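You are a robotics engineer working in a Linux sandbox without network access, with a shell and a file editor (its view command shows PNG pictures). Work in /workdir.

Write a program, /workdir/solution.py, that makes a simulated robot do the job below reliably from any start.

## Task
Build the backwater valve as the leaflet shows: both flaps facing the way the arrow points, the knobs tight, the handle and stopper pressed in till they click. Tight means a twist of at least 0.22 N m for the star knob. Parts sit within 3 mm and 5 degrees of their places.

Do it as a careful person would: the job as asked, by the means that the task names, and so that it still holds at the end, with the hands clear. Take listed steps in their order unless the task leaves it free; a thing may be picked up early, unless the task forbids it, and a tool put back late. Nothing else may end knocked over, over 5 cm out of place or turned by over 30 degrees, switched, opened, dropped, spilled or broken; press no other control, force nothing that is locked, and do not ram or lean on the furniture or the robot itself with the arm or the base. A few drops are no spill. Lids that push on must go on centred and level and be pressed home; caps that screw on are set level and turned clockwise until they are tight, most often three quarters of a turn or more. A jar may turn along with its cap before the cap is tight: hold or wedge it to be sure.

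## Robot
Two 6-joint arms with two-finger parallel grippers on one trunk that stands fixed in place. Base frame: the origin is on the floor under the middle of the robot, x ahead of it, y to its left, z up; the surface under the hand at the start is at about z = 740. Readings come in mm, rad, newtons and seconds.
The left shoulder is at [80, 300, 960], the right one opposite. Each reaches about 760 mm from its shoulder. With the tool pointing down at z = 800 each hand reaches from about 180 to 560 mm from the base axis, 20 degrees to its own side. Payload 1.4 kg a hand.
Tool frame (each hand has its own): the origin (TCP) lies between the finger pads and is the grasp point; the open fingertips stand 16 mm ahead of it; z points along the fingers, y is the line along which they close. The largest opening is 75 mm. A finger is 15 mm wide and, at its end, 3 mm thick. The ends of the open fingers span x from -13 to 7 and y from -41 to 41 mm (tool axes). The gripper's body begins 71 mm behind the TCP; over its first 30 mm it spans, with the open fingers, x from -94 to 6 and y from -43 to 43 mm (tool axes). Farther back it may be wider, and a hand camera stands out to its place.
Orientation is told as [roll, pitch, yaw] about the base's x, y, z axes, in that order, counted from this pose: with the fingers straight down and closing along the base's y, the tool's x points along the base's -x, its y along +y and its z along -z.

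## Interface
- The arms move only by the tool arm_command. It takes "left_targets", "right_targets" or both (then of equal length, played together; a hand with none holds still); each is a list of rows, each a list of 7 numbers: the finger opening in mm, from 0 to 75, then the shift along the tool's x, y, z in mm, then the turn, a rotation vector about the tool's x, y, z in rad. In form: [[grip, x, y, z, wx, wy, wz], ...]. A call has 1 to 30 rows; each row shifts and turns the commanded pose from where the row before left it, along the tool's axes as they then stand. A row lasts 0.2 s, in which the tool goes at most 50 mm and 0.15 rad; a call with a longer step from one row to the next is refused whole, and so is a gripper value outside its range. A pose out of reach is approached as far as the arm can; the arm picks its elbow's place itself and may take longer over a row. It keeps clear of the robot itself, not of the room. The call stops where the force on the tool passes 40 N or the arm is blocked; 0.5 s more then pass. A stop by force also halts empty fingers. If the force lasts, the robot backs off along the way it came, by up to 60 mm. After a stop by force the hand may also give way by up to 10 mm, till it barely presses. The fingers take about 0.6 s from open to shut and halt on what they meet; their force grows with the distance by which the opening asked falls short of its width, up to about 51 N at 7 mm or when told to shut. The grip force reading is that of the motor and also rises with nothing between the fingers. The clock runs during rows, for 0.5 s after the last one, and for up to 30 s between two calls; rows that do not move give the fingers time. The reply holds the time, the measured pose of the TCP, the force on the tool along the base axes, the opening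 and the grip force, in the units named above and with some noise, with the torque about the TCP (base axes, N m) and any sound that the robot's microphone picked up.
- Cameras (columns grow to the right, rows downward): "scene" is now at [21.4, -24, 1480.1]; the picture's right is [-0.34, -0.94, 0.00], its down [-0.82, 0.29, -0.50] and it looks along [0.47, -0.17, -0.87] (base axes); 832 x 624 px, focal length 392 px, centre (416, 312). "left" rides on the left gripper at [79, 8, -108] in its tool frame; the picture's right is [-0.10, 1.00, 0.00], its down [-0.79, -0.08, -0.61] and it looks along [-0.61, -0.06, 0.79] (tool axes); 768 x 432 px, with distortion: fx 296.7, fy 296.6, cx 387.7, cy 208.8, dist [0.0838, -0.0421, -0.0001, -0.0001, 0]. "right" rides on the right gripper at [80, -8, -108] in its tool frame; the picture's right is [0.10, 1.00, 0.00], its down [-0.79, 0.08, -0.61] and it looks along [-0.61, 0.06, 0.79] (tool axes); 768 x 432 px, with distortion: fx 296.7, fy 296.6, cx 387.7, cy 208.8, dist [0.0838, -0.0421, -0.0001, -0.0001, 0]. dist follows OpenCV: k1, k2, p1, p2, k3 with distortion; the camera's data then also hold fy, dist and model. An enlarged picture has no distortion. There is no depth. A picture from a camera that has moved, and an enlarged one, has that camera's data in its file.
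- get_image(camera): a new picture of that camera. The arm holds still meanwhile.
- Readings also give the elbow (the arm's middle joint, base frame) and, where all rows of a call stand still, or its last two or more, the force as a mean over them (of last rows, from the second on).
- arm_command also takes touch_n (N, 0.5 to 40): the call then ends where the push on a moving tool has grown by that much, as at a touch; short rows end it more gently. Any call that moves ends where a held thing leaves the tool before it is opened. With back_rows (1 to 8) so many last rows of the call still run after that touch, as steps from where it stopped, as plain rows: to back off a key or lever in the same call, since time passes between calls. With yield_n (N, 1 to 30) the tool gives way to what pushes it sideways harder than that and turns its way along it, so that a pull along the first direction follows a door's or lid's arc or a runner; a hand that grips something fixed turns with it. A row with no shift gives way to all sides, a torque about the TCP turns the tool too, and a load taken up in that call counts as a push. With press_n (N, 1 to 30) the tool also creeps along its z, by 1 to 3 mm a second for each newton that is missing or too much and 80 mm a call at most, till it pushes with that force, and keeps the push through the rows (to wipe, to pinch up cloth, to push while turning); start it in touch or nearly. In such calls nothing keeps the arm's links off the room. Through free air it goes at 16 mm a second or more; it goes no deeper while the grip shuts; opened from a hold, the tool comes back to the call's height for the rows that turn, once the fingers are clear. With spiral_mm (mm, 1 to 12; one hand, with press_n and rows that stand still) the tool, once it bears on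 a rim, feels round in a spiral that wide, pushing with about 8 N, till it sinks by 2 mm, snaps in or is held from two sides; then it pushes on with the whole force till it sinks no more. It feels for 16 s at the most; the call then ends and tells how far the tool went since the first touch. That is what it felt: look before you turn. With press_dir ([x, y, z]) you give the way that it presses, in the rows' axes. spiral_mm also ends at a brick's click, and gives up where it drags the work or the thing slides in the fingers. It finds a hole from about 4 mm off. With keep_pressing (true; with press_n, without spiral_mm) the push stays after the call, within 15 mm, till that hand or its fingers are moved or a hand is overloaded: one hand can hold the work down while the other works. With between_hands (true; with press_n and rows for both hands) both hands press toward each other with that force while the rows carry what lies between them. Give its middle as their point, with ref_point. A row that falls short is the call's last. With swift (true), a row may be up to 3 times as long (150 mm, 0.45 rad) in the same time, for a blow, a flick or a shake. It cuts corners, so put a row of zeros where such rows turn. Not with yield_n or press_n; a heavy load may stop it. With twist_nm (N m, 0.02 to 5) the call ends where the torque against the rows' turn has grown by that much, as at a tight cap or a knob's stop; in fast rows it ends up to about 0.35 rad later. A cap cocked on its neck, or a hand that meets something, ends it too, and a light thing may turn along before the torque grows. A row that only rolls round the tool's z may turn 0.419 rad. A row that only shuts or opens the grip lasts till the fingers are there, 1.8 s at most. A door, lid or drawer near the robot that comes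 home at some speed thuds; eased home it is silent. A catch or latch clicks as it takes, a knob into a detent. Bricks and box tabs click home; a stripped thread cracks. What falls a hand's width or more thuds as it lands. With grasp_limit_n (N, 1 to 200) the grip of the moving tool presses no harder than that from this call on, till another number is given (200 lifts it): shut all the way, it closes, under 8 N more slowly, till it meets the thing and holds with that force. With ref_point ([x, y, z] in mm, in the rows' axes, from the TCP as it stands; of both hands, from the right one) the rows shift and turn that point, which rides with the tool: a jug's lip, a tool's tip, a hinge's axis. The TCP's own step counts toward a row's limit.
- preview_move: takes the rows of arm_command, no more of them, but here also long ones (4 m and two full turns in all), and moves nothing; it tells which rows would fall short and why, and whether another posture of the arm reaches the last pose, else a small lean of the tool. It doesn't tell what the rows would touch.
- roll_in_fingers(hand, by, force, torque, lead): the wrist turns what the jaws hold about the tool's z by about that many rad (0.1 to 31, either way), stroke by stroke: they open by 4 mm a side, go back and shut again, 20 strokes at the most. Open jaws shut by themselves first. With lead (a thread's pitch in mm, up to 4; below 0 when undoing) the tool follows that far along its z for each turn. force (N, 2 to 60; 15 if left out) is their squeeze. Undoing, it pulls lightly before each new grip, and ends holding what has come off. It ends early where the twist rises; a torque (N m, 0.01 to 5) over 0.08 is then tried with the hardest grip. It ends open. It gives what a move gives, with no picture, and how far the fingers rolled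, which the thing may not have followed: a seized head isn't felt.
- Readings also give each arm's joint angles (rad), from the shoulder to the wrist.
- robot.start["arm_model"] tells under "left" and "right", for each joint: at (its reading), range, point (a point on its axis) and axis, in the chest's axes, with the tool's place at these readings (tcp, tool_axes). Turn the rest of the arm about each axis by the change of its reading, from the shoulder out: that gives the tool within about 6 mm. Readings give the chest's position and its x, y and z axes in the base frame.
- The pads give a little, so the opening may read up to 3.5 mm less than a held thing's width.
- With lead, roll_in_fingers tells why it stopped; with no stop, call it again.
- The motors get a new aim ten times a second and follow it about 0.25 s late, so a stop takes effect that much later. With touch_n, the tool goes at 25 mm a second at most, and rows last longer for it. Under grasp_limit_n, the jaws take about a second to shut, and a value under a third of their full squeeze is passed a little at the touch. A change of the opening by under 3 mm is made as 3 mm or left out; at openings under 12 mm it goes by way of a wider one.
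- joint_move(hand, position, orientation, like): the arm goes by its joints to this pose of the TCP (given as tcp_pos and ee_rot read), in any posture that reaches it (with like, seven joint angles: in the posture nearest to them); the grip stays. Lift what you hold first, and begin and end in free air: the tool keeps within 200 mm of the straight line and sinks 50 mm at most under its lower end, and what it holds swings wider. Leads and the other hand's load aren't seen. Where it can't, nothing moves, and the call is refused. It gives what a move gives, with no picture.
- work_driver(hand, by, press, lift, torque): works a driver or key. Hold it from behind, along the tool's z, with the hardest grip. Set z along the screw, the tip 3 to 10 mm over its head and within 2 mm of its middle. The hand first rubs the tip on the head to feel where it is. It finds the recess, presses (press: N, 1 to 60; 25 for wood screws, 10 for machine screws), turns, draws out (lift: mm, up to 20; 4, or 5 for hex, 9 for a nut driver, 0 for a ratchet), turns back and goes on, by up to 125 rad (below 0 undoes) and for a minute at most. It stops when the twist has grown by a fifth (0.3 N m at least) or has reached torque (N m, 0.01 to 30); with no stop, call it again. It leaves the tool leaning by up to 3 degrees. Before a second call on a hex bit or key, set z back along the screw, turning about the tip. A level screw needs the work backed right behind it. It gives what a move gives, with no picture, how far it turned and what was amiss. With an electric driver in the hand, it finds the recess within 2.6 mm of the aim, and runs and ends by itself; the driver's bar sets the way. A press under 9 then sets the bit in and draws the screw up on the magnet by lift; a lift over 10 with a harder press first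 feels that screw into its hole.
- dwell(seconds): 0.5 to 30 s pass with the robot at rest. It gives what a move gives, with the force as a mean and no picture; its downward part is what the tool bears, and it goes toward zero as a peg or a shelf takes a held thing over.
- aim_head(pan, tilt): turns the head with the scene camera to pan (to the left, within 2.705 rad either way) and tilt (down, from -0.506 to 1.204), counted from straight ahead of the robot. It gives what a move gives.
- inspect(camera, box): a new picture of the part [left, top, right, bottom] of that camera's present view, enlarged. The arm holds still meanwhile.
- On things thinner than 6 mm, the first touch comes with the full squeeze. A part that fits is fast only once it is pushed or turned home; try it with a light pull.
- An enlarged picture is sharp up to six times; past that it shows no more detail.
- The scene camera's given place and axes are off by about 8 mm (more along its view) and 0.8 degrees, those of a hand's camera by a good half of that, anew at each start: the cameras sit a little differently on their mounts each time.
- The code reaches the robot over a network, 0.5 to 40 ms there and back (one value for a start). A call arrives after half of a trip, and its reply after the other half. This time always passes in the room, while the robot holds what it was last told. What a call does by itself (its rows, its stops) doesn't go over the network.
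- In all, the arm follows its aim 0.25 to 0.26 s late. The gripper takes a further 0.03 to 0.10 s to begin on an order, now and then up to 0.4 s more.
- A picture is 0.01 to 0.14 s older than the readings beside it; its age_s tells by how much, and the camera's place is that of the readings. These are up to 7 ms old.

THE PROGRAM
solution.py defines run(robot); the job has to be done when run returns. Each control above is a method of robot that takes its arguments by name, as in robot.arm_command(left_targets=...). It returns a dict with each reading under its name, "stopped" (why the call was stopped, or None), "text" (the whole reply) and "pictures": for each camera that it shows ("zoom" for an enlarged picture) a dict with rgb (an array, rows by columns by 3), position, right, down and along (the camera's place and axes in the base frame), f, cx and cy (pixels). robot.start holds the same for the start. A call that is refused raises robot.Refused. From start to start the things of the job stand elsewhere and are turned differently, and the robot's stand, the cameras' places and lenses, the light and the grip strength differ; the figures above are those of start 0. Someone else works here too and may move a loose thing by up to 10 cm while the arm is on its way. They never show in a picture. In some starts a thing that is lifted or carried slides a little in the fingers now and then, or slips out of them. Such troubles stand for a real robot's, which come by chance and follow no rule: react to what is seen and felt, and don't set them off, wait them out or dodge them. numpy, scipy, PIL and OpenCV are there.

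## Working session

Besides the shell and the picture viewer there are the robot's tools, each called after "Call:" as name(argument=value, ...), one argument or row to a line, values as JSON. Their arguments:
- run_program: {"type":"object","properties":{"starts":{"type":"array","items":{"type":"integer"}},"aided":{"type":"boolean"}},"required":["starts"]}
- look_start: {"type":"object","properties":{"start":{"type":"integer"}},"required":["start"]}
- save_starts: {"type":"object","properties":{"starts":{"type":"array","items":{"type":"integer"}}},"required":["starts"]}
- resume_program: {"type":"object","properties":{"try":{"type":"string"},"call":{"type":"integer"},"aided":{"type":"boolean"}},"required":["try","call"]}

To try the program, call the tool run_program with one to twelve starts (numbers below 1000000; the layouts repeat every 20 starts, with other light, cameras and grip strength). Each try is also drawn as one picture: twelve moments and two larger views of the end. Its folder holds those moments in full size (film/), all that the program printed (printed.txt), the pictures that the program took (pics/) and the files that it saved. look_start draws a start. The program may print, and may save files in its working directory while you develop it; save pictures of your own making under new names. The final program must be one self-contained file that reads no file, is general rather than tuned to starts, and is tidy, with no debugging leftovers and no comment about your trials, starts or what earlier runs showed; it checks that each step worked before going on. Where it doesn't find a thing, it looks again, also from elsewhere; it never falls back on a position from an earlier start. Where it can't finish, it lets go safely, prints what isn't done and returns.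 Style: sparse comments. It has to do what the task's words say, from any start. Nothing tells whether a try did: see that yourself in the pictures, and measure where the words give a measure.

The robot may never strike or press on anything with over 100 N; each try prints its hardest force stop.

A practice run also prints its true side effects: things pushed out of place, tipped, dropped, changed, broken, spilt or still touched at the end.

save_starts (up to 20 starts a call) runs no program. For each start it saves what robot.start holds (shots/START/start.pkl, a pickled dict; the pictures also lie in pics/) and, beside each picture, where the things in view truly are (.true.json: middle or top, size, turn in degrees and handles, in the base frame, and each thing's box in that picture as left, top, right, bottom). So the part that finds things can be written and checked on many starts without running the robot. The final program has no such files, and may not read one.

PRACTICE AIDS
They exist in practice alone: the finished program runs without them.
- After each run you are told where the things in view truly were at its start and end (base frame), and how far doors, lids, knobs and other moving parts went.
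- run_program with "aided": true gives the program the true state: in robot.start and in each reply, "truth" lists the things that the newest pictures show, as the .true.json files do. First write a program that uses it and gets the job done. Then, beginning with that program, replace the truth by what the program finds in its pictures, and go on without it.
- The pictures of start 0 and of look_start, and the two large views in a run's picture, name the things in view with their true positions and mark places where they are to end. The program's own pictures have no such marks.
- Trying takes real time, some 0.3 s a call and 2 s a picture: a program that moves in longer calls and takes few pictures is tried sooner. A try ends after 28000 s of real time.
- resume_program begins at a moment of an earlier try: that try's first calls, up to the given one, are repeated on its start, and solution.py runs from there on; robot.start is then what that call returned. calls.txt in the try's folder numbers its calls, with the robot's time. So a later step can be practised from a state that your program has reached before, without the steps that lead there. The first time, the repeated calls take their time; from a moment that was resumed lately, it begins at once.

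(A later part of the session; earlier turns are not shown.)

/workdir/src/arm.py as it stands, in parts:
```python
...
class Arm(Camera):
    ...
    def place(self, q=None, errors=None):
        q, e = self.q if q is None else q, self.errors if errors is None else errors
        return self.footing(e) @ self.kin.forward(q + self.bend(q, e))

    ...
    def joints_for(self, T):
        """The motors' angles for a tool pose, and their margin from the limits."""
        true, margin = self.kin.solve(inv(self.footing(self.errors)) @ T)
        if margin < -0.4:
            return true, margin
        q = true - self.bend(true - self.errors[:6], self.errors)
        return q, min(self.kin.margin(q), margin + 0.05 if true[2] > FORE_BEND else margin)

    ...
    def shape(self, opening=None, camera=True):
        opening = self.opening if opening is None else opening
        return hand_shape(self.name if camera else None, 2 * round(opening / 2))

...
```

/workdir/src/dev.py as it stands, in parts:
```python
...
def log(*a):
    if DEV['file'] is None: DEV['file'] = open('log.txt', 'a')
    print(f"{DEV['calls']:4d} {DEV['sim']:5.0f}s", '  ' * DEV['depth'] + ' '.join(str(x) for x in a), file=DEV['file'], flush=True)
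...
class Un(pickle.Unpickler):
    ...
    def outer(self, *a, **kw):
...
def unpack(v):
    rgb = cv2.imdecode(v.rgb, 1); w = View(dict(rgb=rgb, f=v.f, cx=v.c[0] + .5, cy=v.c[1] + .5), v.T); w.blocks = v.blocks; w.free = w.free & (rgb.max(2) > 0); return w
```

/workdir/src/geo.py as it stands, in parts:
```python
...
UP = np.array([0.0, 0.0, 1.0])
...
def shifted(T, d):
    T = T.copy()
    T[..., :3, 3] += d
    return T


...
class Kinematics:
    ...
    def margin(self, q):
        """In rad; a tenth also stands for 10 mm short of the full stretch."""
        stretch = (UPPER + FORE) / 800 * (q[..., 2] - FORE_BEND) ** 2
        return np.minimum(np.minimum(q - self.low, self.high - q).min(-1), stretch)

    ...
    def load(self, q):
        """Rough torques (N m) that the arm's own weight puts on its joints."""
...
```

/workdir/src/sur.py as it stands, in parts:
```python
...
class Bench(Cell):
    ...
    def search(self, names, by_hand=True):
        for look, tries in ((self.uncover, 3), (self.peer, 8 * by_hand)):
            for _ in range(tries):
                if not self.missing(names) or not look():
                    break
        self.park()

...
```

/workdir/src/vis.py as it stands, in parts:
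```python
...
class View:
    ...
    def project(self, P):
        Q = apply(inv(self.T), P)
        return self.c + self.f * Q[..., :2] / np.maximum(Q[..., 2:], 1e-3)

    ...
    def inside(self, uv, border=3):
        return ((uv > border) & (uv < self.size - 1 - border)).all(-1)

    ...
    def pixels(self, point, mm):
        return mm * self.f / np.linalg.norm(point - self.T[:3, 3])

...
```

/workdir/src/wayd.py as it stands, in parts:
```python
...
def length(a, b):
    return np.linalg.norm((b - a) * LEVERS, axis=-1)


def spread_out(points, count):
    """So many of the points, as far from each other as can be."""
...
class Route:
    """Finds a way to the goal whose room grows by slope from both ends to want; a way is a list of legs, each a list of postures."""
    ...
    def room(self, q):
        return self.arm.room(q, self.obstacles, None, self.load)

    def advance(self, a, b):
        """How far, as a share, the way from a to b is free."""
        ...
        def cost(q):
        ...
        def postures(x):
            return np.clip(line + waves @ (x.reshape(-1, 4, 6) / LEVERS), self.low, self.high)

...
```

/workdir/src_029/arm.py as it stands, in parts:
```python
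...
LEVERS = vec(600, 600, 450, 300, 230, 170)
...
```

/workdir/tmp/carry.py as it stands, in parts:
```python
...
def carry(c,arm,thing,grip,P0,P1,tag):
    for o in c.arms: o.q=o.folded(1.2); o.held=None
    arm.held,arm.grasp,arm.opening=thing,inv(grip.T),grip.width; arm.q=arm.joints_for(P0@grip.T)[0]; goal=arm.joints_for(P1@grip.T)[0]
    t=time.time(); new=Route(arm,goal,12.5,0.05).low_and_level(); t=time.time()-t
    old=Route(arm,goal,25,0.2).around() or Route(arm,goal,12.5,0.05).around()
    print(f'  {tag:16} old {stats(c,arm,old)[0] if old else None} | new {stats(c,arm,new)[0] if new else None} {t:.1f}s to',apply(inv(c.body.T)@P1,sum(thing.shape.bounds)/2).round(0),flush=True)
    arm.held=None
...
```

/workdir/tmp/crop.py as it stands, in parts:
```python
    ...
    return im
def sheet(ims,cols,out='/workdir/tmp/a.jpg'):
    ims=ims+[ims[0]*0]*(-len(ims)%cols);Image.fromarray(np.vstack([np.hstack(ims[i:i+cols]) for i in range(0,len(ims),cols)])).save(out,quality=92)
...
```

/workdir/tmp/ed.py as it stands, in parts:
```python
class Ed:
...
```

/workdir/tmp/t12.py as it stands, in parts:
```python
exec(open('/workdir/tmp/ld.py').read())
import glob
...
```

```bash
cd /workdir && cat tmp/carry.py && grep -n "^def \|^class \|^    def " src/geo.py src/hand.py | cut -c1-150 && sed -n 1,75p src/vis.py
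```

```text
import sys
a=sys.argv; sys.argv=a[:1]; __name__='x'
exec(open('/workdir/tmp/plantest.py').read())
def stats(c,arm,legs):
    aims=[t for leg in legs for t in arm.paced(np.array(leg))]
    M=carried(np.array(aims)@arm.grasp,(sum(arm.held.shape.bounds)/2)[None])[:,0]
    return f"rows {len(aims):3d} top {M[:,2].max()-740:3.0f} exp {c.hazard(M).sum()/5:5.1f}",M
def carry(c,arm,thing,grip,P0,P1,tag):
    for o in c.arms: o.q=o.folded(1.2); o.held=None
    arm.held,arm.grasp,arm.opening=thing,inv(grip.T),grip.width; arm.q=arm.joints_for(P0@grip.T)[0]; goal=arm.joints_for(P1@grip.T)[0]
    t=time.time(); new=Route(arm,goal,12.5,0.05).low_and_level(); t=time.time()-t
    old=Route(arm,goal,25,0.2).around() or Route(arm,goal,12.5,0.05).around()
    print(f'  {tag:16} old {stats(c,arm,old)[0] if old else None} | new {stats(c,arm,new)[0] if new else None} {t:.1f}s to',apply(inv(c.body.T)@P1,sum(thing.shape.bounds)/2).round(0),flush=True)
    arm.held=None
for i in map(int,a[1].split(',')):
    c=cell(i);print('--',i)
    for n in ['steel gate','black gate','gasket','lid']+KNOBS+['handle','stopper']:
        if n not in c.things: continue
        G=goals(c,n); th=c.things[n]
        if len(a)<3 or any(o in n for o in a[2].split(',')):
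          try:
            t=time.time(); pl=Planner(c,th,G);p=pl.solve(); P=th.T
            if 'gate' in n: print('  ',n,f'{pl.total:.1f} {time.time()-t:.1f}s',desc(p))
            for s in p:
                if s[0]=='take': arm,grip=s[1:]; P=shifted(P,kind_of(th.shape).lift*UP)
                elif s[0]=='lay': P=s[1]
                elif s[0]=='pass': carry(c,arm,th,grip,P,s[1],n+' pass'); P,arm,grip=s[1:]
                else: carry(c,arm,th,grip,P,s[1][0],n)
          except Trouble as e: print(n,e)
        th.T=G[0][1][-1]
        if n=='gasket': th.T=c.body.T
src/geo.py:21:def vec(*a):
src/geo.py:25:def unit(v):
src/geo.py:29:def wrap(a, period=2 * math.pi):
src/geo.py:33:def batches(items, size):
src/geo.py:37:def rot(w):
src/geo.py:41:def rotvec(R):
src/geo.py:45:def rx(a):
src/geo.py:50:def ry(a):
src/geo.py:55:def rz(a):
src/geo.py:60:def pose(p=(0, 0, 0), R=None):
src/geo.py:68:def apply(T, P):
src/geo.py:72:def shifted(T, d):
src/geo.py:78:def turned(T, R, about):
src/geo.py:82:def twisted(T, x, centre):
src/geo.py:86:def twist_between(A, B, centre):
src/geo.py:92:def yaw_of(T):
src/geo.py:96:def tilt_of(T):
src/geo.py:100:def gap(A, B):
src/geo.py:104:def blend(A, B, s):
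src/geo.py:108:def tool_axes(yaw, lean=0.0, side=0.0):
src/geo.py:120:class Kinematics:
src/geo.py:123:    def __init__(self, start, hand):
src/geo.py:134:    def from_reading(self, a):
src/geo.py:138:    def margin(self, q):
src/geo.py:143:    def chain(self, q):
src/geo.py:152:    def forward(self, q):
src/geo.py:155:    def forwards(self, q):
src/geo.py:166:    def solve(self, T):
src/geo.py:182:    def levers(self, q, point):
src/geo.py:186:    def load(self, q):
src/hand.py:12:def hand_shape(hand, opening):
src/hand.py:35:def finger_outline():
src/hand.py:48:def link_balls(joints):
src/hand.py:54:def link_shape(joints):


# ---------------------------------------------------------------- shapes

class Shape:
    """A thing as convex solids (for sight lines and clearance) and the edges that a camera can see on it."""

    def __init__(self):
        self.solids, self.corners, self.lines, self.tubes = [], [], [], []

    def hull(self, points, frame=None):
        p = np.asarray(points, float) if frame is None else apply(frame, points)
        self.solids.append(np.unique(ConvexHull(p).equations.round(6), axis=0))
        self.corners.append(p)
        return self

    def solid(self, outline, z0, z1, frame=None):
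        return self.hull([(x, y, z) for x, y in outline for z in (z0, z1)], frame)

    def path(self, points, frame=None, closed=False):
        p = np.asarray(points, float) if frame is None else apply(frame, points)
        self.lines += list(zip(p, np.roll(p, -1, 0)))[:len(p) - (not closed)]
        return self

    def loop(self, outline, z, frame=None):
        return self.path(np.c_[outline, np.full(len(outline), z)], frame, True)

    def box(self, x0, x1, y0, y1, z0, z1, edges=True):
        o = rectangle(x0, x1, y0, y1)
        if edges:
            self.loop(o, z0).loop(o, z1)
            for x, y in o:
                self.path([(x, y, z0), (x, y, z1)])
        return self.solid(o, z0, z1)

    def ring(self, x, y, r, z, frame=None):
        return self.loop(circle(x, y, r * 1.002, 40), z, frame)

    def drum(self, x, y, r, z0, z1, frame=None, rings=(0, 1), sides=True):
        for k in rings:
            self.ring(x, y, r, (z0, z1)[k], frame)
        if sides:
            ends = np.array([(x, y, z0), (x, y, z1)], float)
            self.tubes.append((*(ends if frame is None else apply(frame, ends)), r))
        return self.solid(circle(x, y, r, 12), z0, z1, frame)

    def rounded(self, low, high, r):
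        """A box with rounded edges, of which only the outline shows."""
        core = np.array(list(itertools.product(*zip(vec(*low) + r, vec(*high) - r))))
        self.tubes += [(a, b, r) for a, b in itertools.combinations(core, 2) if (a != b).sum() == 1]
        ways = [unit(vec(*way)) for way in itertools.product((0, 1), repeat=3) if any(way)]
        return self.hull([p + r * way * np.sign(p - core.mean(0)) for p in core for way in ways])

    def add(self, other, T=np.eye(4), edges=True):
        self.solids += [s @ inv(T) for s in other.solids]
        self.corners += [apply(T, p) for p in other.corners]
        if edges:
            self.lines += [(apply(T, a), apply(T, b)) for a, b in other.lines]
            self.tubes += [(apply(T, a), apply(T, b), r) for a, b, r in other.tubes]
        return self

    def planes(self):
        return np.concatenate(self.solids), np.cumsum([0] + [len(s) for s in self.solids[:-1]])

    def cloud(self):
        """Points about a centimetre apart all over the surface."""
        points = list(self.corners)
        for p in self.corners:
            for tri in p[ConvexHull(p).simplices]:
                n = int(np.linalg.norm(tri - np.roll(tri, 1, 0), axis=1).max() / 6) + 1
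                points.append(np.array([(i, j, n - i - j) for i in range(n + 1) for j in range(n + 1 - i)]) @ tri / n)
        points, corners = np.concatenate(points), sum(map(len, self.corners))
        points = points[np.union1d(np.unique(np.floor(points / 12), axis=0, return_index=True)[1], range(corners))]
```

```bash
cd /workdir && for f in runs/0[12]*_start*/printed.txt; do n=$(grep -c "slipped out" $f); [ $n -gt 0 ] && echo "$f $(grep 'slipped out' $f | cut -c1-70 | head -3 | tr '\n' '|')"; done 2>/dev/null | cut -c1-230; ls runs | wc -l
```

```text
runs/025_start14/printed.txt the knob 1 slipped out of the fingers; trying again|
runs/025_start18/printed.txt the gasket slipped out of the fingers; trying again|
runs/026_start18/printed.txt the gasket slipped out of the fingers|the lid slipped out of the fingers; trying again|
runs/029_start25/printed.txt the knob 4 slipped out of the fingers; trying again|the handle slipped out of the fingers; trying again|
runs/029_start31/printed.txt the black gate slipped out of the fingers; trying again|
runs/029_start32/printed.txt the knob 1 slipped out of the fingers; trying again|
71
```

```bash
cd /workdir && cat > tmp/p1.py <<'EOF'
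exec(open('/workdir/tmp/ed.py').read())
e=Ed('way')
e('''    def low_and_level(self):''','''    def eased(self, q):
        """The posture, or one a little higher if that has more room."""
        higher = (self.arm.joints_for(shifted(self.arm.place(q), by * UP)) for by in (8, 16, 24, 32))
        return max([q] + [above for above, margin in higher if margin > 0.01], key=lambda q: min(self.room(q), 1.5 * self.want))

    def low_and_level(self):''')
e('''        line, waves = self.start + np.outer(s, self.goal - self.start), np.sin''','''        first, last = self.eased(self.start), self.eased(self.goal)
        line, waves = first + np.outer(s, last - first), np.sin''')
e('''spread_out(self.load, 24), spread_out(arm.shape().cloud, 36)]''','''spread_out(self.load, 30), spread_out(arm.shape().cloud, 44)]''')
e('''            return np.clip(line + waves @ (x.reshape(-1, 4, 6) / LEVERS), self.low, self.high)''',
'''            return np.clip(line + waves @ (x.reshape(-1, 4, 6) / LEVERS), np.minimum(self.low, line), np.maximum(self.high, line))''')
e('''            leg = postures(middle)[0]
            if all(self.advance(a, b) == 1 for a, b in zip(leg, leg[1:])):
                return [leg]''','''            leg = postures(middle)[0]
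            if all(self.advance(a, b) == 1 for a, b in zip(leg, leg[1:])):
                return [[self.start, *leg, self.goal]]''')
EOF
python3 tmp/p1.py && cat tmp/ed.py && timeout 550 python3 tmp/carry.py 11,0,5 2>&1 | cut -c1-150
```

```text
class Ed:
    def __init__(s,name): s.p=f'/workdir/src/{name}.py';s.s=open(s.p).read()
    def __call__(s,a,b):
        assert s.s.count(a)==1,(s.p,s.s.count(a),a)
        s.s=s.s.replace(a,b);open(s.p,'w').write(s.s);return s
    def between(s,a,b,new):
        i=s.s.index(a);j=s.s.index(b,i+1);s.s=s.s[:i]+new+s.s[j:];open(s.p,'w').write(s.s);return s
-- 11
   steel gate 6.1 2.8s Lw44([-6,0,125] 52) PASS t59 Rw6([0,-41,97] 60) put-90
  steel gate pass  old rows  50 top 252 exp  35.2 | new rows  50 top 248 exp  15.3 1.2s to [-154. -223.   98.]
  steel gate       old rows  51 top 297 exp  51.9 | new rows  49 top 259 exp  29.7 1.1s to [-42.   0.  87.]
   black gate 6.2 2.2s Lw44([-7,0,125] 82) PASS t40 Rw6([0,-41,97] 45) put-100
  black gate pass  old rows  64 top 403 exp 115.5 | new rows  56 top 262 exp  49.1 1.2s to [ 168. -306.  -10.]
  black gate       old rows  52 top 276 exp  47.0 | new rows  43 top 253 exp  27.8 1.1s to [28.  0. 87.]
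  gasket           old rows  42 top 336 exp  46.6 | new rows  37 top 206 exp  17.4 1.2s to [ 0.  0. 44.]
  lid              old rows  54 top 416 exp  98.2 | new rows  39 top 219 exp  21.0 1.2s to [ 0.  0. 60.]
  knob 1           old rows  62 top 256 exp  48.2 | new rows  35 top 221 exp  24.7 1.2s to [-96.  77.  52.]
  knob 2           old rows  31 top 226 exp  22.2 | new None 3.1s to [98. 77. 52.]
  knob 3           old rows  35 top 211 exp  17.6 | new rows  18 top 202 exp   6.7 1.1s to [-96. -76.  52.]
  knob 4           old rows  50 top 281 exp  42.9 | new rows  27 top 202 exp   8.1 1.2s to [ 97. -78.  52.]
  handle           old rows  57 top 274 exp  26.3 | new rows  45 top 222 exp  13.1 1.2s to [58.  0. 72.]
  stopper          old rows  51 top 336 exp  63.2 | new rows  37 top 241 exp  22.9 1.2s to [-64.   0.  58.]
-- 0
   steel gate 5.9 2.4s Lw44([-3,0,123] 23) PASS t30 Rw6([0,-41,97] 68) put-90
  steel gate pass  old rows  39 top 166 exp  11.4 | new rows  39 top 136 exp   6.0 1.2s to [-570. -135.  -14.]
  steel gate       old rows  48 top 355 exp  53.2 | new rows  45 top 258 exp  21.4 1.2s to [-42.   0.  87.]
   black gate 5.5 2.1s Lw44([-4,0,124] 38) PASS t38 Rw6([0,-41,97] 68) put-90
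  black gate pass  old rows  41 top 173 exp  14.9 | new rows  40 top 163 exp  10.0 1.2s to [-333. -153.   13.]
  black gate       old rows  43 top 331 exp  46.7 | new rows  41 top 256 exp  23.6 1.2s to [28.  0. 87.]
  gasket           old rows  42 top 249 exp  25.8 | new rows  29 top 210 exp  14.1 1.1s to [ 0.  0. 44.]
  lid              old rows  44 top 321 exp  43.9 | new rows  32 top 226 exp  16.5 1.2s to [ 0.  0. 60.]
  knob 1           old rows  47 top 300 exp  48.7 | new rows  35 top 202 exp  11.9 1.3s to [-98.  76.  52.]
  knob 2           old rows  36 top 284 exp  27.5 | new rows  26 top 202 exp   8.7 1.3s to [98. 76. 52.]
  knob 3           old rows  42 top 281 exp  32.2 | new rows  31 top 202 exp   8.0 2.3s to [-96. -77.  52.]
  knob 4           old rows  66 top 351 exp  57.9 | new None 3.2s to [ 97. -78.  52.]
  handle           old rows  55 top 314 exp  47.1 | new rows  54 top 222 exp  14.3 1.3s to [58.  0. 72.]
  stopper          old rows  43 top 292 exp  36.0 | new rows  33 top 241 exp  17.3 1.3s to [-64.   0.  58.]
-- 5
   steel gate 6.2 2.5s Lw44([-6,0,125] 52) PASS t60 Rw6([0,-41,97] 60) put-90
  steel gate pass  old rows  68 top 309 exp  95.0 | new rows  50 top 143 exp  14.6 1.3s to [  17. -199.   -7.]
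  steel gate       old rows  65 top 390 exp 101.2 | new rows  45 top 260 exp  27.3 1.3s to [-42.   0.  87.]
   black gate 6.1 2.4s Lw44([-7,0,125] 90) PASS t103 Rw6([0,-41,97] 38) put-100
  black gate pass  old rows  48 top 214 exp  32.0 | new rows  53 top 210 exp  15.0 1.3s to [-280. -127.   60.]
  black gate       old rows  67 top 307 exp  78.0 | new rows  58 top 257 exp  28.5 1.3s to [28.  0. 87.]
  gasket           old rows  48 top 272 exp  31.1 | new rows  36 top 205 exp  18.7 1.2s to [ 0.  0. 44.]
  lid              old rows  43 top 365 exp  56.1 | new rows  40 top 221 exp  19.6 1.2s to [ 0.  0. 60.]
  knob 1           old rows  58 top 405 exp  82.7 | new rows  42 top 202 exp  15.3 2.3s to [-97.  76.  52.]
  knob 2           old rows  40 top 298 exp  39.2 | new None 3.3s to [96. 78. 52.]
  knob 3           old rows  39 top 334 exp  32.9 | new rows  18 top 202 exp   6.9 1.2s to [-96. -78.  52.]
  knob 4           old rows  44 top 379 exp  46.7 | new rows  23 top 202 exp   8.4 1.2s to [ 98. -78.  52.]
  handle           old rows  48 top 265 exp  28.6 | new rows  42 top 222 exp  12.3 2.2s to [58.  0. 72.]
  stopper          old rows  68 top 560 exp 145.3 | new rows  37 top 215 exp  14.3 1.2s to [-64.   0.  58.]
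```

```bash
cd /workdir && cat > tmp/p1.py <<'EOF'
exec(open('/workdir/tmp/ed.py').read())
e=Ed('way')
e('''        def cost(q):''','''        def cost(q, slope):''')
e('''room[:, [k]] + 0.25 * length(q, q[:, [k]])''','''room[:, [k]] + slope * length(q, q[:, [k]])''')
e('''        for size in (90.0, 150.0, 200.0):''','''        for size, slope in ((90.0, 0.25), (120.0, 0.45), (150.0, 0.7), (200.0, 0.45)):''')
e('''cost(postures(middle + steps))''','''cost(postures(middle + steps), slope)''')
e=Ed('sur')
e('''np.clip(1 - self.margin(P) / 110, 0, 3))''','''np.clip(3 - self.margin(P) / 40, 0, 6))''')
EOF
python3 tmp/p1.py; cat tmp/drops.py; (timeout 550 python3 tmp/carry.py 11,0,5 "gate,knob 2,knob 4" 2>&1 | cut -c1-150 | sed 's/old rows.*| //')
```

```text
# drop tests
DROP = dict(armed=False, left=0, rng=None, at=None, name=None)
RECORD = True
_clasp2 = Job.clasp
def clasp2(self, arm, thing, grip):
    _clasp2(self, arm, thing, grip)
    DROP['armed'] = DROP['left'] > 0 and DROP['rng'].random() < (0.5 if thing.shape is GATE and DROP['n'] == 0 else 1.0)
    DROP['n'] += 1
Job.clasp = clasp2
_send2 = Arm.send
def send2(self, aims, **kw):
    if DROP['armed'] and self.held and sys._getframe(1).f_code.co_name == 'travel':
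        k = min(len(aims) - 1, int(DROP['rng'].uniform(3, 32)))
        DROP['armed'], DROP['left'] = False, DROP['left'] - 1
        _send2(self, aims[:k], **kw)
        DROP['at'], DROP['name'] = self.held.middle(), self.held.name
        log(f'DROP {self.held.name} row {k}/{len(aims)} at', brief(self.held.T), DROP['at'].round(0))
        self.fingers(min(75, self.hold.width + 22)); self.fingers(0)
        log('DROP did not come off')
        return
    return _send2(self, aims, **kw)
Arm.send = send2
_recover2 = Job.recover
def recover2(self):
    _recover2(self)
    if DROP['at'] is not None and RECORD:
        at, DROP['at'] = DROP['at'] * (1, 1, 0) + 780 * UP, None
        views = [self.head.look(), self.head.look(at, 230)]
        truths = [DEV['truth']]
        for arm in sorted(self.arms, key=lambda a: math.dist(a.kin.base, at))[:1]:
            for q in self.near_views(arm, at, 300, 0.75, self.obstacles(arm), 70, 2)[:1]:
                with contextlib.suppress(Trouble):
                    arm.travel(q, 60); views.append(arm.look()); truths.append(DEV['truth'])
            arm.retire()
        key = {'steel gate': 'steel flap', 'black gate': 'black flap', 'lid': 'valve lid', 'gasket': 'lid gasket', 'stopper': 'stopper', 'handle': 'handle'}.get(DROP['name'], 'star knob')
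        ts = [t for tr in truths for t in tr if key in t['name'] and not any(k.shape is SORTS[DROP['name']].shape and math.dist(k.middle(), t['centre']) < 18 for k in self.things.values())]
        log('DROP LANDED', [(t['centre'], apply(inv(self.body.T), t['centre']).round(0).tolist(), t['yaw'], t['tilt']) for t in ts[:1]])
        dump(f"drop_{DEV['calls']}.pkl", dict(cell=self, views=list(map(pack, views)), name=DROP['name'], at=at, truth=ts[:1]))
Job.recover = recover2
def fast_screw(self, arm, stud, height, stroke):
    knob = arm.held
    T = self.at(*stud, height, yaw_of(inv(self.body.T) @ knob.T)) @ inv(arm.grasp)
    self.start_thread(arm, T, self.at(*stud, height)[:3, 3]); arm.fingers(arm.hold.width + 17)
def run(robot):
    job = Job(robot); Job.screw = fast_screw
    _check = Job.check
    Job.check = lambda self, name, *a: None if name in KNOBS else _check(self, name, *a)
    DROP['rng'] = np.random.default_rng(int(robot.start['pictures']['scene']['rgb'].sum()))
    job.persist(job.survey, tries=2); job.number_knobs(); out = []
    for name, step, *arguments in job.steps():
        DROP.update(left=1, n=0)
        try:
            job.persist(step, name, *arguments, tries=TRIES); out.append(name + (' ok' if DROP['left'] == 0 else ' (no drop)'))
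        except Exception as why:
            log('STEP FAILED', name, traceback.format_exc() if not isinstance(why, Trouble) else why); out.append(f'{name} FAILED ({str(why)[:40]})')
            with contextlib.suppress(Exception): job.give_up()
        job.done.append(name)
    print('; '.join(out))
TRIES = 3
-- 11
   steel gate 7.3 3.0s Lw44([-5,0,125] 45) PASS t92 Rw6([0,-41,97] 75) put-90
  steel gate pass  new rows  80 top 161 exp  27.7 3.6s to [ 239. -174.   11.]
  steel gate       new rows  49 top 253 exp  26.7 1.2s to [-42.   0.  87.]
   black gate 8.3 2.5s Lw44([-6,0,125] 68) PASS t19 Rw6([0,41,97] 52) PASS t43 Lw14([0,9,118] 60) put-132
  black gate pass  new rows  47 top 221 exp  40.7 1.2s to [ 198. -109.   52.]
  black gate pass  new rows  26 top 199 exp   6.6 1.2s to [ 188. -189.  -29.]
  black gate       new None 4.4s to [28.  0. 87.]
  knob 2           new None 4.4s to [98. 77. 52.]
  knob 4           new rows  25 top 202 exp   9.6 1.2s to [ 97. -78.  52.]
-- 0
   steel gate 5.2 2.3s Lw44([-3,0,123] 30) PASS t38 Rw6([0,-41,97] 68) put-90
  steel gate pass  new rows  38 top 209 exp   9.2 1.1s to [-326. -113.   59.]
  steel gate       new rows  42 top 260 exp  21.5 1.2s to [-42.   0.  87.]
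   black gate 5.9 2.4s Lw44([-4,0,124] 38) PASS t40 Rw6([0,-41,97] 68) put-90
  black gate pass  new rows  40 top 146 exp   7.8 1.2s to [-443. -112.  -11.]
  black gate       new rows  43 top 255 exp  23.3 1.2s to [28.  0. 87.]
  knob 2           new rows  26 top 202 exp   8.7 1.2s to [98. 76. 52.]
  knob 4           new None 4.0s to [ 97. -78.  52.]
-- 5
   steel gate 8.2 2.4s Lw44([-7,0,125] 82) PASS t22 Rw6([0,41,97] 52) PASS t38 Lw14([0,9,118] 60) put-132
  steel gate pass  new rows  25 top 155 exp   7.6 1.1s to [-244.  -88.    5.]
  steel gate pass  new rows  27 top 154 exp   7.9 1.2s to [  72. -179.  -15.]
  steel gate       new rows  35 top 258 exp  24.1 1.2s to [-42.   0.  87.]
   black gate 8.5 2.3s Lw44([-7,0,125] 82) PASS t22 Rw6([0,41,97] 52) PASS t52 Lw14([0,10,118] 75) put-122
  black gate pass  new rows  25 top 155 exp   9.9 1.2s to [-244.  -88.    5.]
  black gate pass  new rows  32 top 240 exp  10.0 1.1s to [-280.  -71.   90.]
  black gate       new None 4.2s to [28.  0. 87.]
  knob 2           new None 4.2s to [96. 78. 52.]
  knob 4           new rows  23 top 202 exp  10.4 1.1s to [ 98. -78.  52.]
```

```bash
cd /workdir && cat src/dev.py | head -170 | cut -c1-190
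```

```text
# ================================================================ DEV ONLY
import pickle, os, sys, time, traceback, resource
np.set_printoptions(precision=2, suppress=True, linewidth=220)
DEV = dict(calls=0, depth=0, t0=time.time(), cpu=time.process_time(), sim=0, cell=None, truth={}, text='', file=None, pics=0)
def log(*a):
    if DEV['file'] is None: DEV['file'] = open('log.txt', 'a')
    print(f"{DEV['calls']:4d} {DEV['sim']:5.0f}s", '  ' * DEV['depth'] + ' '.join(str(x) for x in a), file=DEV['file'], flush=True)
def fmt(x): return np.r_[x[:3], np.degrees(x[3:])]
def name_of(o): return next((n for n, v in globals().items() if v is o), 'shape')
def local(T):
    c = DEV['cell']
    return T if c is None or c.body is None else inv(c.body.T) @ T
def brief(o):
    if isinstance(o, (Thing, Camera)): return o.name
    if isinstance(o, np.ndarray) and o.shape == (4, 4):
        T = local(o); return f"<{T[0,3]:.1f},{T[1,3]:.1f},{T[2,3]:.1f} y{deg(yaw_of(T)):.0f} t{deg(tilt_of(T)):.0f}>"
    if isinstance(o, np.ndarray): return str(o.round(2)) if o.size < 8 else '[..]'
    if type(o).__name__ == 'Grip': return f"w{o.width:.0f}({np.round(apply(o.T,(0,0,14))).astype(int).tolist()} {deg(math.acos(max(-1, min(1, -o.T[2,2])))):.0f})".replace(', ', ',')
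    if type(o).__name__ == 'Sort': return name_of(o.shape)
    if isinstance(o, Fit): return f"fit{o.support:.2f}/{o.count}"
    if isinstance(o, (float, np.floating)): return f'{o:.2f}'
    if isinstance(o, (list, tuple)): return '(' + ' '.join(map(brief, o[:8])) + ')'
    if isinstance(o, (str, int, bool, np.bool_, np.integer)) or o is None: return str(o)[:90]
    return '.'
def overlay(name, view, items, sp=4):
    im = view.rgb.copy()
    for k, (s, T) in enumerate(items):
        if s.lines:
            for u, v in view.edges_of(s, T, sp)[1]: im[int(round(v)), int(round(u))] = [(0, 255, 0), (0, 255, 255), (255, 0, 255)][k % 3]
    cv2.imwrite(f"{name}.jpg", im[..., ::-1], [cv2.IMWRITE_JPEG_QUALITY, 90])
class Pk(pickle.Pickler):
    def persistent_id(s, o):
        if o is s.robot: return 'robot'
        if isinstance(o, (Shape, type)) or type(o).__name__ == 'Sort':
            for n, v in globals().items():
                if v is o: return n
class Un(pickle.Unpickler):
    def persistent_load(s, n): return s.robot if n == 'robot' else globals()[n]
def dump(path, o):
    with open(path, 'wb') as f:
        p = Pk(f); p.robot = DEV['cell'].robot; p.dump(o)
def checkpoint(tag):
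    dump(f"state_{DEV['calls']}.pkl", DEV['cell']); log(f"=== CHECKPOINT {tag} real {time.time() - DEV['t0']:.0f}s cpu {time.process_time() - DEV['cpu']:.0f}s pics {DEV['pics']} rss {resourc
def restore(robot, path):
    u = Un(open(path, 'rb')); u.robot = robot; DEV['cell'] = u.load(); DEV['calls'] = int(path.split('_')[-1][:-4])
    return DEV['cell']
def noted(path):
    u = Un(open(path, 'rb')); u.robot = None; d = u.load(); v = d['view']; rgb = cv2.imdecode(v.rgb, 1)
    d['view'] = View(dict(rgb=rgb, f=v.f, cx=v.c[0] + .5, cy=v.c[1] + .5), v.T); d['view'].blocks = v.blocks; d['view'].free = d['view'].free & (rgb.max(2) > 0)
    return d
def note(tag, view, shape, fit, **kw):
    overlay(f"o{DEV['calls']:04d}_{tag}", view, [(shape, fit.T)])
    v = copy.copy(view); v.tone = v.free = None; v.maps = {}; v.rgb = cv2.imencode('.png', view.rgb)[1]
    dump(f"n{DEV['calls']:04d}_{tag}.pkl", dict(view=v, shape=shape, fit=fit, **kw))
def traced(cls, name, after=None, quiet=False):
    if cls is None or not hasattr(cls, name): return
    inner = getattr(cls, name)
    def outer(self, *a, **kw):
        head = f"{getattr(self, 'name', '')[:1].upper()} {name} {' '.join(map(brief, a))} {' '.join(k + '=' + brief(v) for k, v in kw.items())}".strip()
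        if not quiet: log(head)
        DEV['depth'] += 1; t = time.process_time()
        try: r = inner(self, *a, **kw)
        except Trouble as e:
            log('TROUBLE in', name, ':', e); raise
        finally: DEV['depth'] -= 1
        t = time.process_time() - t
        if quiet or r is not None or after: log(head if quiet else '`' + name, '->', brief(r), after(self, r, *a) if after else '', f'cpu {t:.1f}' if t > 1.5 else '')
        return r
    setattr(cls, name, outer)
def status(arm, *_):
    return f"| at {apply(local(arm.place()), (0, 0, 0)).round(1)} lag {(arm.read[:3, 3] - arm.aim[:3, 3]).round(1)} open {arm.opening} F {arm.force.round(0)} Tq {arm.torque}"
_call = Cell.call
def dev_call(self, tool, **kw):
    DEV['calls'] += 1; DEV['cell'] = self; DEV['pics'] += tool in ('inspect', 'get_image')
    robot = self.robot
    class Spy:
        Refused = robot.Refused
        def __getattr__(s, n):
            def f(**k):
                r = getattr(robot, n)(**k); DEV['sim'] = r.get('time_s', DEV['sim']); DEV['text'] = r['text']
                t = r.get('truth') or []
                if t: DEV['truth'] = t.get('things', []) if isinstance(t, dict) else t
                if r.get('stopped'): log('   STOPPED', r['stopped'][:200])
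                for line in r['text'].split('\n'):
                    if any(w in line.lower() for w in ('heard', 'out of reach', 'fell short', 'left the')): log('   TEXT', line[:200])
                return r
            return f
    self.robot = Spy()
    try: return _call(self, tool, **kw)
    finally: self.robot = robot
Cell.call = dev_call
_find_edges = find_edges
def find_edges(shape, T, views, loose, centre=None, *a, **kw):
    fit = _find_edges(shape, T, views, loose, centre, *a, **kw)
    if DEV['cell'] is not None:
        tag = sys._getframe(1).f_code.co_name
        log(f"~ {tag} {name_of(shape)} sup {fit.support:.2f} n {fit.count} moved", fmt(twist_between(T, fit.T, fit.centre)).round(1))
        note(tag + '_' + name_of(shape), views[0], shape, fit, prior=T, loose=loose)
    return fit
_round = right_way_round
def right_way_round(sort, fit, view):
    f = _round(sort, fit, view)
    log(f"~ way {name_of(sort.shape)} sup {f.support:.2f} n {f.count} share", np.round(view.share(sort.shape, f.T, sort.colour), 2), brief(f.T))
    note('way_' + name_of(sort.shape), view, sort.shape, f)
    return f
def true_check(c):
    for t in c.things.values():
        if t.name in SORTS: log('  thing', t.name, brief(t.T), t.middle().round(1), f'yaw {deg(yaw_of(t.T)):.1f}', getattr(t, 'tone', ''))
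    log('  body', c.body.T[:3, 3].round(1), f'{deg(yaw_of(c.body.T)):.2f}')
for n in ('travel', 'glide', 'settle', 'fingers'): traced(Arm, n, status, True)
for n in ('guesses',): traced(Bench, n, None, True)
for n in ('confirm', 'scan', 'uncover', 'peer', 'search', 'stow', 'find_body', 'review'): traced(Bench, n)
traced(Bench, 'calibrate', lambda c, r, arm: f"errors {np.degrees(arm.errors[:6]).round(1)} {arm.errors[18:21].round(1)} n {len(arm.sightings)}")
traced(Bench, 'survey', lambda c, r: (true_check(c), checkpoint('survey')) and '')
for n in ('grab', 'take', 'lay', 'hand_over', 'line_up', 'put', 'leave', 'clear_off', 'post_watcher', 'locate', 'examine', 'screw', 'press', 'work_in', 'lower', 'start_thread', 'set_down', '
traced(globals().get('Job'), 'spot', None, True)
def true_at(c, thing):
    """Truth against the believed middle, corrected by the survey's offset (aided runs only)."""
    key = {'steel gate': 'steel flap', 'black gate': 'black flap', 'lid': 'valve lid', 'gasket': 'lid gasket', 'stopper': 'stopper', 'handle': 'handle'}.get(thing.name, 'star knob')
    ts = [t for t in DEV['truth'] if key in t['name']]
    if not ts: return ''
    t = min(ts, key=lambda t: math.dist(t['centre'], thing.middle()))
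    return f"true {t['centre']} y{t['yaw']} t{t.get('tilt')}"
traced(globals().get('Job'), 'gauge', lambda c, r, arm, lead, w: f"{brief(arm.held.T)} lead {apply(local(arm.held.T), lead).round(1).tolist()} {true_at(c, arm.held)}")
traced(globals().get('Job'), 'clasp', lambda c, r, arm, *a: status(arm), True)
if 'Job' in globals():
    _solve = Planner.solve
    def solve(self, **kw):
        t = time.process_time()
        try: plan = _solve(self, **kw)
        except Trouble:
            log('NO PLAN', self.thing.name, brief(self.thing.T), 'pick', np.isfinite(self.rest[0]).sum(), 'put', np.isfinite(self.put.min(0)).sum()); raise
        log(f'PLAN {self.thing.name} {self.total:.1f} cpu {time.process_time() - t:.1f}:', ' '.join(brief(s) if s[0] != 'put' else 'put ' + brief(s[1][2 % len(s[1])]) for s in plan)); return
    Planner.solve = solve
    _persist = Job.persist
    def persist(self, step, *a, **kw):
        if a: log('=== STEP', a[0])
        r = _persist(self, step, *a, **kw)
        if a:
            self.done.append(a[0]); checkpoint(a[0] + ' done'); self.done.pop()
        return r
    Job.persist = persist
    _send = Arm.send
    def send(self, aims, **kw):
        r = _send(self, aims, **kw)
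        if 'twist_nm' in kw or sys._getframe(1).f_code.co_name in ('press', 'work_in'): log('send', {k: v for k, v in kw.items() if k != 'press_dir'}, status(self))
        return r
    Arm.send = send
    _run = run
    def run(robot):
        try: _run(robot)
        except Exception: log(traceback.format_exc()); print(traceback.format_exc()[-600:]); checkpoint('crash')
        print('calls', DEV['calls'], 'pics', DEV['pics'], 'real', round(time.time() - DEV['t0']), 'rss', resource.getrusage(resource.RUSAGE_SELF).ru_maxrss // 1024)
    def resume(robot, path, skip=()):
        global Job
        job = restore(robot, path); job.clicked = set(job.clicked); [setattr(t, 'missed', []) for t in job.things.values()]; [setattr(a, 'askew', False) for a in job.arms]; job.done += list(
        try:
            for name, step, *arguments in job.steps():
                if name not in job.done:
                    job.persist(step, name, *arguments); job.done.append(name)
            print('built')
        except Trouble as why: print('Stopped', why); job.give_up()
        except Exception: log(traceback.format_exc()); print(traceback.format_exc()[-600:]); checkpoint('crash')
def pack(view):
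    v = copy.copy(view); v.tone = v.free = None; v.maps = {}; v.rgb = cv2.imencode('.png', view.rgb)[1]; return v
def unpack(v):
    rgb = cv2.imdecode(v.rgb, 1); w = View(dict(rgb=rgb, f=v.f, cx=v.c[0] + .5, cy=v.c[1] + .5), v.T); w.blocks = v.blocks; w.free = w.free & (rgb.max(2) > 0); return w
```

```bash
cd /workdir && cat > tmp/p1.py <<'EOF'
exec(open('/workdir/tmp/ed.py').read())
e=Ed('sur')
e('''np.clip(3 - self.margin(P) / 40, 0, 6))''','''np.clip(1.8 - self.margin(P) / 60, 0, 4))''')
EOF
python3 tmp/p1.py
cat > tmp/carry2.py <<'EOF'
s=open('/workdir/tmp/carry.py').read()
s=s.replace("def stats(","""_adv=Route.advance
def adv(self,a,b):
    r=_adv(self,a,b)
    if r<1 and sys._getframe(2).f_code.co_name=='low_and_level':
        q=a+(b-a)*r; c=self.arm.cell
        best=min((min((self.arm.room(a+(b-a)*s,[o],None,self.load)) for s in np.linspace(r,1,5)),k) for k,o in enumerate(self.obstacles))
        names=['STAND']+[t.name for t in c.things.values() if t is not self.arm.held]+['hand','links']
        print('     fail at',[round(length(q,e)) for e,_ in self.ends],'ends',[round(x,1) for _,x in self.ends],round(best[0],1),names[best[1]],'noload',round(self.arm.room(b,self.obstacles),1))
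    return r
Route.advance=adv
def stats(""",1)
exec(s)
EOF
timeout 550 python3 tmp/carry2.py 11,0,5 "black gate,knob 2,knob 4" 2>&1 | cut -c1-150 | sed 's/old rows.*| //'
```

```text
-- 11
   black gate 7.4 2.8s Lw44([-7,0,125] 90) PASS t76 Rw6([0,-41,97] 38) put-100
  black gate pass  new rows  52 top 146 exp  15.6 1.2s to [-177. -246.  -17.]
  black gate       new rows  59 top 256 exp  35.2 1.2s to [28.  0. 87.]
     fail at [941, 44] ends [np.float64(28.5), np.float64(20.0)] 9.2 body noload 27.5
     fail at [940, 50] ends [np.float64(28.5), np.float64(20.0)] 10.5 lid noload 27.5
     fail at [932, 55] ends [np.float64(28.5), np.float64(20.0)] 10.5 lid noload 27.5
     fail at [931, 54] ends [np.float64(28.5), np.float64(20.0)] 9.9 lid noload 27.5
  knob 2           new None 4.1s to [98. 77. 52.]
  knob 4           new rows  25 top 202 exp   8.4 1.1s to [ 97. -78.  52.]
-- 0
   black gate 5.7 2.2s Lw44([-6,0,125] 68) PASS t72 Rw6([0,-41,97] 60) put-90
  black gate pass  new rows  39 top 168 exp  10.5 1.2s to [-329.  -65.   18.]
  black gate       new rows  52 top 254 exp  26.0 1.1s to [28.  0. 87.]
  knob 2           new rows  26 top 202 exp   8.7 1.1s to [98. 76. 52.]
     fail at [90, 579] ends [np.float64(3.0), np.float64(20.0)] -1.3 knob 3 noload -1.3
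     fail at [90, 579] ends [np.float64(3.0), np.float64(20.0)] -2.7 knob 3 noload -2.7
     fail at [90, 579] ends [np.float64(3.0), np.float64(20.0)] -4.4 knob 3 noload 2.6
     fail at [90, 579] ends [np.float64(3.0), np.float64(20.0)] 4.0 knob 3 noload 15.6
  knob 4           new None 3.8s to [ 97. -78.  52.]
-- 5
   black gate 6.8 2.1s Lw44([-7,0,125] 82) PASS t75 Rw6([0,-41,97] 52) put-100
  black gate pass  new rows  68 top 259 exp  41.3 1.2s to [  59. -206.   82.]
  black gate       new rows  53 top 252 exp  31.3 1.1s to [28.  0. 87.]
     fail at [784, 75] ends [np.float64(28.5), np.float64(20.0)] 11.9 lid noload 11.9
     fail at [793, 61] ends [np.float64(28.5), np.float64(20.0)] 11.7 lid noload 13.5
     fail at [807, 43] ends [np.float64(28.5), np.float64(20.0)] 8.9 body noload 27.5
     fail at [790, 61] ends [np.float64(28.5), np.float64(20.0)] 10.6 lid noload 27.5
  knob 2           new None 4.2s to [96. 78. 52.]
  knob 4           new rows  23 top 202 exp   8.9 1.1s to [ 98. -78.  52.]
```

```bash
cd /workdir && cat > tmp/p1.py <<'EOF'
exec(open('/workdir/tmp/ed.py').read())
e=Ed('way')
e('''EASY = vec''','''CARRY_ROOM = 29.0
EASY = vec''')
e('''min(self.room(q), 1.5 * self.want)''','''min(self.room(q), CARRY_ROOM - 10)''')
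e('''np.minimum(need, 2 * self.want + 4)''','''np.minimum(need, CARRY_ROOM)''')
e('''((90.0, 0.25), (120.0, 0.45), (150.0, 0.7), (200.0, 0.45))''','''((90.0, 0.25), (140.0, 0.45), (200.0, 0.7))''')
e=Ed('arm')
e('''Route(self, goal, want / 2, 0.05).low_and_level()''','''Route(self, goal, want / 3, 0.05).low_and_level()''')
EOF
python3 tmp/p1.py
python3 - <<'EOF'
import re,glob
for f in sorted(glob.glob('/workdir/runs/030_start*/log.txt')):
    L=open(f).read().split('\n'); out=[]
    for i,l in enumerate(L):
        m=re.search(r'DROP (.*) row (\d+)/(\d+) at <([^>]*)>',l)
        if m:
            land=next((x for x in L[i:i+400] if 'DROP LANDED' in x),'')
            res='?'
            for x in L[i:]:
                if 'STEP FAILED' in x: res='F:'+x.split('STEP FAILED')[1].replace(m[1],'').replace('the  ','')[:26]; break
                if 'CHECKPOINT' in x: res='ok'; break
            lm=re.search(r'\], (\[[^\]]*\]), ([-\d.]+), ([-\d.]+)',land)
            p=[round(float(v)) for v in m[4].split()[0].split(',')]
            out.append(f"{land.split()[0] if land else ''} {m[1][:7]} z{p[2]+150} -> {[round(v) for v in eval(lm[1])] if lm else None} t{round(float(lm[3])) if lm else ''} {res}".replace(', ',','))
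    print(f.split('/')[3][4:],' | '.join(out))
EOF
```

```text
start11 98 steel g z283 -> [25,1,-86] t45 F:  was not found | 416 gasket z200 -> [-15,-6,20] t0 ok | 619 lid z63 -> [315,65,-132] t0 ok | 688 knob 1 z48 -> [161,-218,-137] t180 ok | 755 knob 2 z210 -> [-235,355,-136] t56 F:  no way found to bring to | 777 knob 3 z100 -> [92,-105,-137] t0 ok | 835 knob 4 z191 -> [97,-82,31] t0 ok | 901 handle z187 -> [30,-124,-138] t99 F:  does not sit in its plac | 1018 stopper z235 -> [-78,302,-134] t0 F:  no way found to bring to
start13 87 steel g z73 -> [-253,12,-141] t88 ok | 209 black g z201 -> [962,-244,-882] t88 F:  was not found | 414 gasket z41 -> [-268,-153,-133] t0 ok | 621 lid z252 -> [24,304,-132] t180 F:  was not found | 742 knob 1 z147 -> [-237,220,-132] t160 F:  Traceback (most recent c | 851 knob 2 z130 -> [188,-197,-130] t120 F:  Traceback (most recent c | 966 knob 3 z250 -> [-63,31,-6] t119 F:  was not found | 1112 knob 4 z197 -> [188,-178,-136] t56 F:  was not found | 1406 stopper z136 -> [321,179,-134] t180 F:  does not sit in its plac
start16 99 steel g z256 -> [7,5,-92] t52 F:  no way found to bring to | 187 black g z90 -> [-324,131,-111] t64 F:  was not found | 282 gasket z343 -> [-188,52,-44] t40 F:  was not found | 388 lid z58 -> [401,23,-132] t0 ok | 504 knob 1 z94 -> [0,-173,-137] t0 ok | 613 knob 2 z252 -> [-212,82,-136] t56 F:  no way found to bring to | 720 knob 3 z314 -> [-229,-23,-134] t56 F:  no way found to bring to | 816 knob 4 z147 -> [357,73,-135] t54 ok | 937 handle z117 -> [234,-74,-138] t99 F:  does not go in
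start17 91 steel g z233 -> [149,-152,-131] t83 F:  is not where it should b | 324 black g z197 -> [-3,5,-102] t90 F:  was not found | 504 gasket z238 -> [1,-61,19] t9 F:  was not found | 1001 knob 1 z200 -> [1227,546,-877] t180 F:  was not found | 1155 knob 2 z173 -> [-8,-46,-105] t90 F:  was not found | 1365 knob 3 z194 -> [-58,-41,-113] t103 F:  was not found | 1632 handle z55 -> [400,-85,-138] t99 F:  is not where it should b | 1864 stopper z68 -> [357,9,-125] t106 F:  was not found
start19 93 steel g z200 -> [6,3,-88] t53 F:  was not found | 308 black g z263 -> [484,-401,-882] t88 F:  was not found | 456 gasket z227 -> [-148,19,-34] t38 F:  was not found | 574 lid z137 -> [427,-29,-132] t0 ok | 694 knob 1 z175 -> [87,-154,-134] t56 F:  has not caught the threa | 919 knob 2 z283 -> [-231,-133,-130] t140 F:  the left hand met someth | 1242 knob 4 z272 -> [-231,-133,-130] t140 F:  was not found | 1469 handle z185 -> [178,91,-121] t180 F:  the left arm was stopped | 1700 stopper z302 -> [1865,-2270,-873] t63 F:  was not found
start5 93 steel g z232 -> [-362,154,-142] t88 F:  no way found to bring to | 136 black g z215 -> [-232,-29,-127] t99 F:  was not found | 269 gasket z179 -> [-300,30,-128] t3 ok | 330 lid z234 -> [284,-17,-114] t11 F:  was not found | 438 knob 1 z158 -> [157,-84,-134] t90 F:  is not where it should b | 513 knob 2 z110 -> [348,150,-136] t56 F:  no way found to bring to | 537 knob 3 z197 -> [161,-41,-137] t0 F:  no way found to bring to | 559 knob 4 z191 -> [96,-456,-826] t90 F:  no way found to bring to | 689 handle z155 -> [441,-354,-878] t99 F:  was not found
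```

```bash
cd /workdir && sed -n 76,145p src/vis.py; cat tmp/ld.py; ls runs/030_start*/drop_*.pkl | wc -l
```

```text
        return points[self.distance(points) > -1]

    def bounds(self):
        p = np.concatenate(self.corners)
        return p.min(0), p.max(0)

    def distance(self, P):
        planes, first = self.planes
        return np.maximum.reduceat(P @ planes[:, :3].T + planes[:, 3], first, axis=1).min(1)

    def clearance(self, P, radius=0.0, within=60.0):
        low, high = self.bounds
        near = np.maximum(low - P, P - high).max(1) < within + radius
        return min(within, (self.distance(P[near]) - (radius * np.ones(len(P)))[near]).min()) if near.any() else within

    def hides(self, P, eye, grow=-0.4):
        hidden = np.zeros(len(P), bool)
        if not self.solids:
            return hidden
        low, high = self.bounds
        rays = P - eye
        near = (np.linalg.norm(np.cross(rays, (low + high) / 2 - eye), axis=1)
                < (np.linalg.norm(high - low) / 2 + 8) * np.linalg.norm(rays, axis=1))
        planes, first = self.planes
        for some in batches(np.flatnonzero(near), 1000):
            a = P[some] @ planes[:, :3].T + (planes[:, 3] - grow)
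            slope = planes[:, :3] @ eye + (planes[:, 3] - grow) - a
            slope[np.abs(slope) < 1e-9] = 1e-9
            t = -a / slope
            enter = np.maximum.reduceat(np.where(slope < 0, t, 0.0), first, axis=1)
            leave = np.minimum.reduceat(np.where(slope > 0, t, 1.0), first, axis=1)
            hidden[some] = (np.maximum(enter, 0) < np.minimum(leave, 1)).any(1)
        return hidden

    def segments(self, eye):
        lines = list(self.lines)
        for a, b, r in self.tubes:
            axis = unit(b - a)
            v = eye - a - axis * ((eye - a) @ axis)
            c = r / np.linalg.norm(v)
            if c < 1:
                for s in (-1, 1):
                    o = r * (c * unit(v) + s * math.sqrt(1 - c * c) * np.cross(axis, unit(v)))
                    lines.append((a + o, b + o))
        return np.array(lines)

    def samples(self, eye, step):
        """Points and directions along the edges seen from eye, step apart in angle."""
        L = self.segments(eye)
        D = L[:, 1] - L[:, 0]
        ray = L.mean(1) - eye
        total = np.r_[0, np.cumsum(np.linalg.norm(np.cross(D, ray), axis=1) / (ray * ray).sum(1) + 1e-9)]
        at = np.arange(step / 2, total[-1], max(step, total[-1] / 2500))
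        k = np.searchsorted(total, at) - 1
        P = L[k, 0] + D[k] * ((at - total[k]) / (total[k + 1] - total[k]))[:, None]
        seen = ~self.hides(P, eye)
        return P[seen], (D / np.linalg.norm(D, axis=1)[:, None])[k][seen]


def rectangle(x0, x1, y0, y1):
    return np.array([(x0, y0), (x1, y0), (x1, y1), (x0, y1)], float)


def circle(x, y, r, n):
    a = np.arange(n) * 2 * math.pi / n
    return np.c_[x + r * np.cos(a), y + r * np.sin(a)]


# ---------------------------------------------------------------- pictures and edge fitting
import os,sys;os.environ['MODS']='geo vis parts hand way arm sur plan act job'
exec(open('/workdir/dv.py').read());exec(open('/workdir/src/dev.py').read())
DEV['file']=open('/dev/null','w')
class R0: start=None; Refused=Exception
def state(path):
    c=restore(R0,path); DEV['cell']=None; return c
note=lambda *a,**k:None
53
```

```bash
cd /workdir && sed -n 146,180p src/vis.py; cat > tmp/dropview.py <<'EOF'
exec(open('/workdir/tmp/ld.py').read())
import glob
tiles=[]
for f in sorted(glob.glob('/workdir/runs/030_start*/drop_*.pkl'),key=lambda f:(f.split('/')[3],int(f.split('_')[-1][:-4]))):
    u=Un(open(f,'rb'));u.robot=None;d=u.load()
    if not d['truth'] or d['truth'][0]['centre'][2]<700: continue
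    t=d['truth'][0]; 
    if t['tilt'] in (0,180) and t['centre'][2]<762: continue
    vs=[unpack(v) for v in d['views']]; p=np.array(t['centre']); r={'gasket':150,'lid':150}.get(d['name'],95 if 'gate' in d['name'] else 45)
    row=[]
    for v in (vs[1] if vs[1].inside(vs[1].project(p)) else vs[0],vs[-1]):
        uv=v.project(p); s=v.pixels(p,r)
        M=np.array([[55/s,0,55-uv[0]*55/s],[0,55/s,55-uv[1]*55/s]]); row.append(cv2.warpAffine(v.rgb,M,(110,110)))
    im=np.ascontiguousarray(np.hstack(row)); cv2.putText(im,f"{f.split('/')[3][9:]}/{f.split('_')[-1][:-4]} {d['name'][:5]} t{t['tilt']:.0f}",(2,11),0,0.42,(0,255,0),1); tiles.append(im)
while len(tiles)%6: tiles.append(0*tiles[0])
cv2.imwrite('/workdir/tmp/a.jpg',np.vstack([np.hstack(tiles[i:i+6]) for i in range(0,len(tiles),6)])[...,::-1])
EOF
python3 tmp/dropview.py
```

```text
AT_REST = (10, 10, 0.4, 0.004, 0.004, 0.1)


def camera_pose(picture):
    u, _, vt = np.linalg.svd(np.c_[picture["right"], picture["down"], picture["along"]])
    return pose(picture["position"], u @ vt)


def colour_masks(rgb):
    """The parts' colours, told against the wood of the bench."""
    c, wood = np.log(cv2.GaussianBlur(rgb.astype(np.float32), (0, 0), 0.8) + 12), vec(0.18, 0.34, 5.4)
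    tint = np.stack([c[..., 0] - c[..., 1], c[..., 1] - c[..., 2], c.max(2)], -1)
    near = (np.abs(tint - wood) < (0.13, 0.17, 0.3)).all(2)
    redder, yellower, lighter = np.moveaxis(tint - (np.median(tint[near], 0) if near.mean() > 0.02 else wood), 2, 0)
    wood = (np.abs(redder) < 0.12) & (np.abs(yellower) < 0.15) & (lighter > -0.45)
    return {"wood": wood, "other": ~wood,
            "dark": (redder < 0.25) & (lighter < -0.55) & (yellower < np.clip(-0.4 - 0.55 * lighter, -0.1, 0.3)),
            "red": (redder > 0.4) & (yellower < 0.45 * redder - 0.22) & (lighter > -1.1),
            "orange": (redder > 0.12) & (yellower > -0.25) & (yellower < redder + 0.3) & ((lighter > -0.35) | (redder > 0.45)),
            "yellow": (yellower > np.maximum(0.3, 2 * redder + 0.2)) & (lighter > -0.8),
            "white": (yellower < -0.13) & (redder < 0.02) & (lighter > -0.4)}


def patches(mask, opening=3):
    """The pixels of each connected patch."""
    labels = ndimage.label(cv2.morphologyEx(mask.astype(np.uint8), cv2.MORPH_OPEN, np.ones((opening, opening))))[0]
    return [(np.argwhere(labels[box] == k + 1) + [s.start for s in box])[:, ::-1] for k, box in enumerate(ndimage.find_objects(labels))]


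class View:
    """A picture without distortion, the camera's pose, and what stands in the way."""

    def __init__(self, picture, T=None):
        self.T = camera_pose(picture) if T is None else T
```

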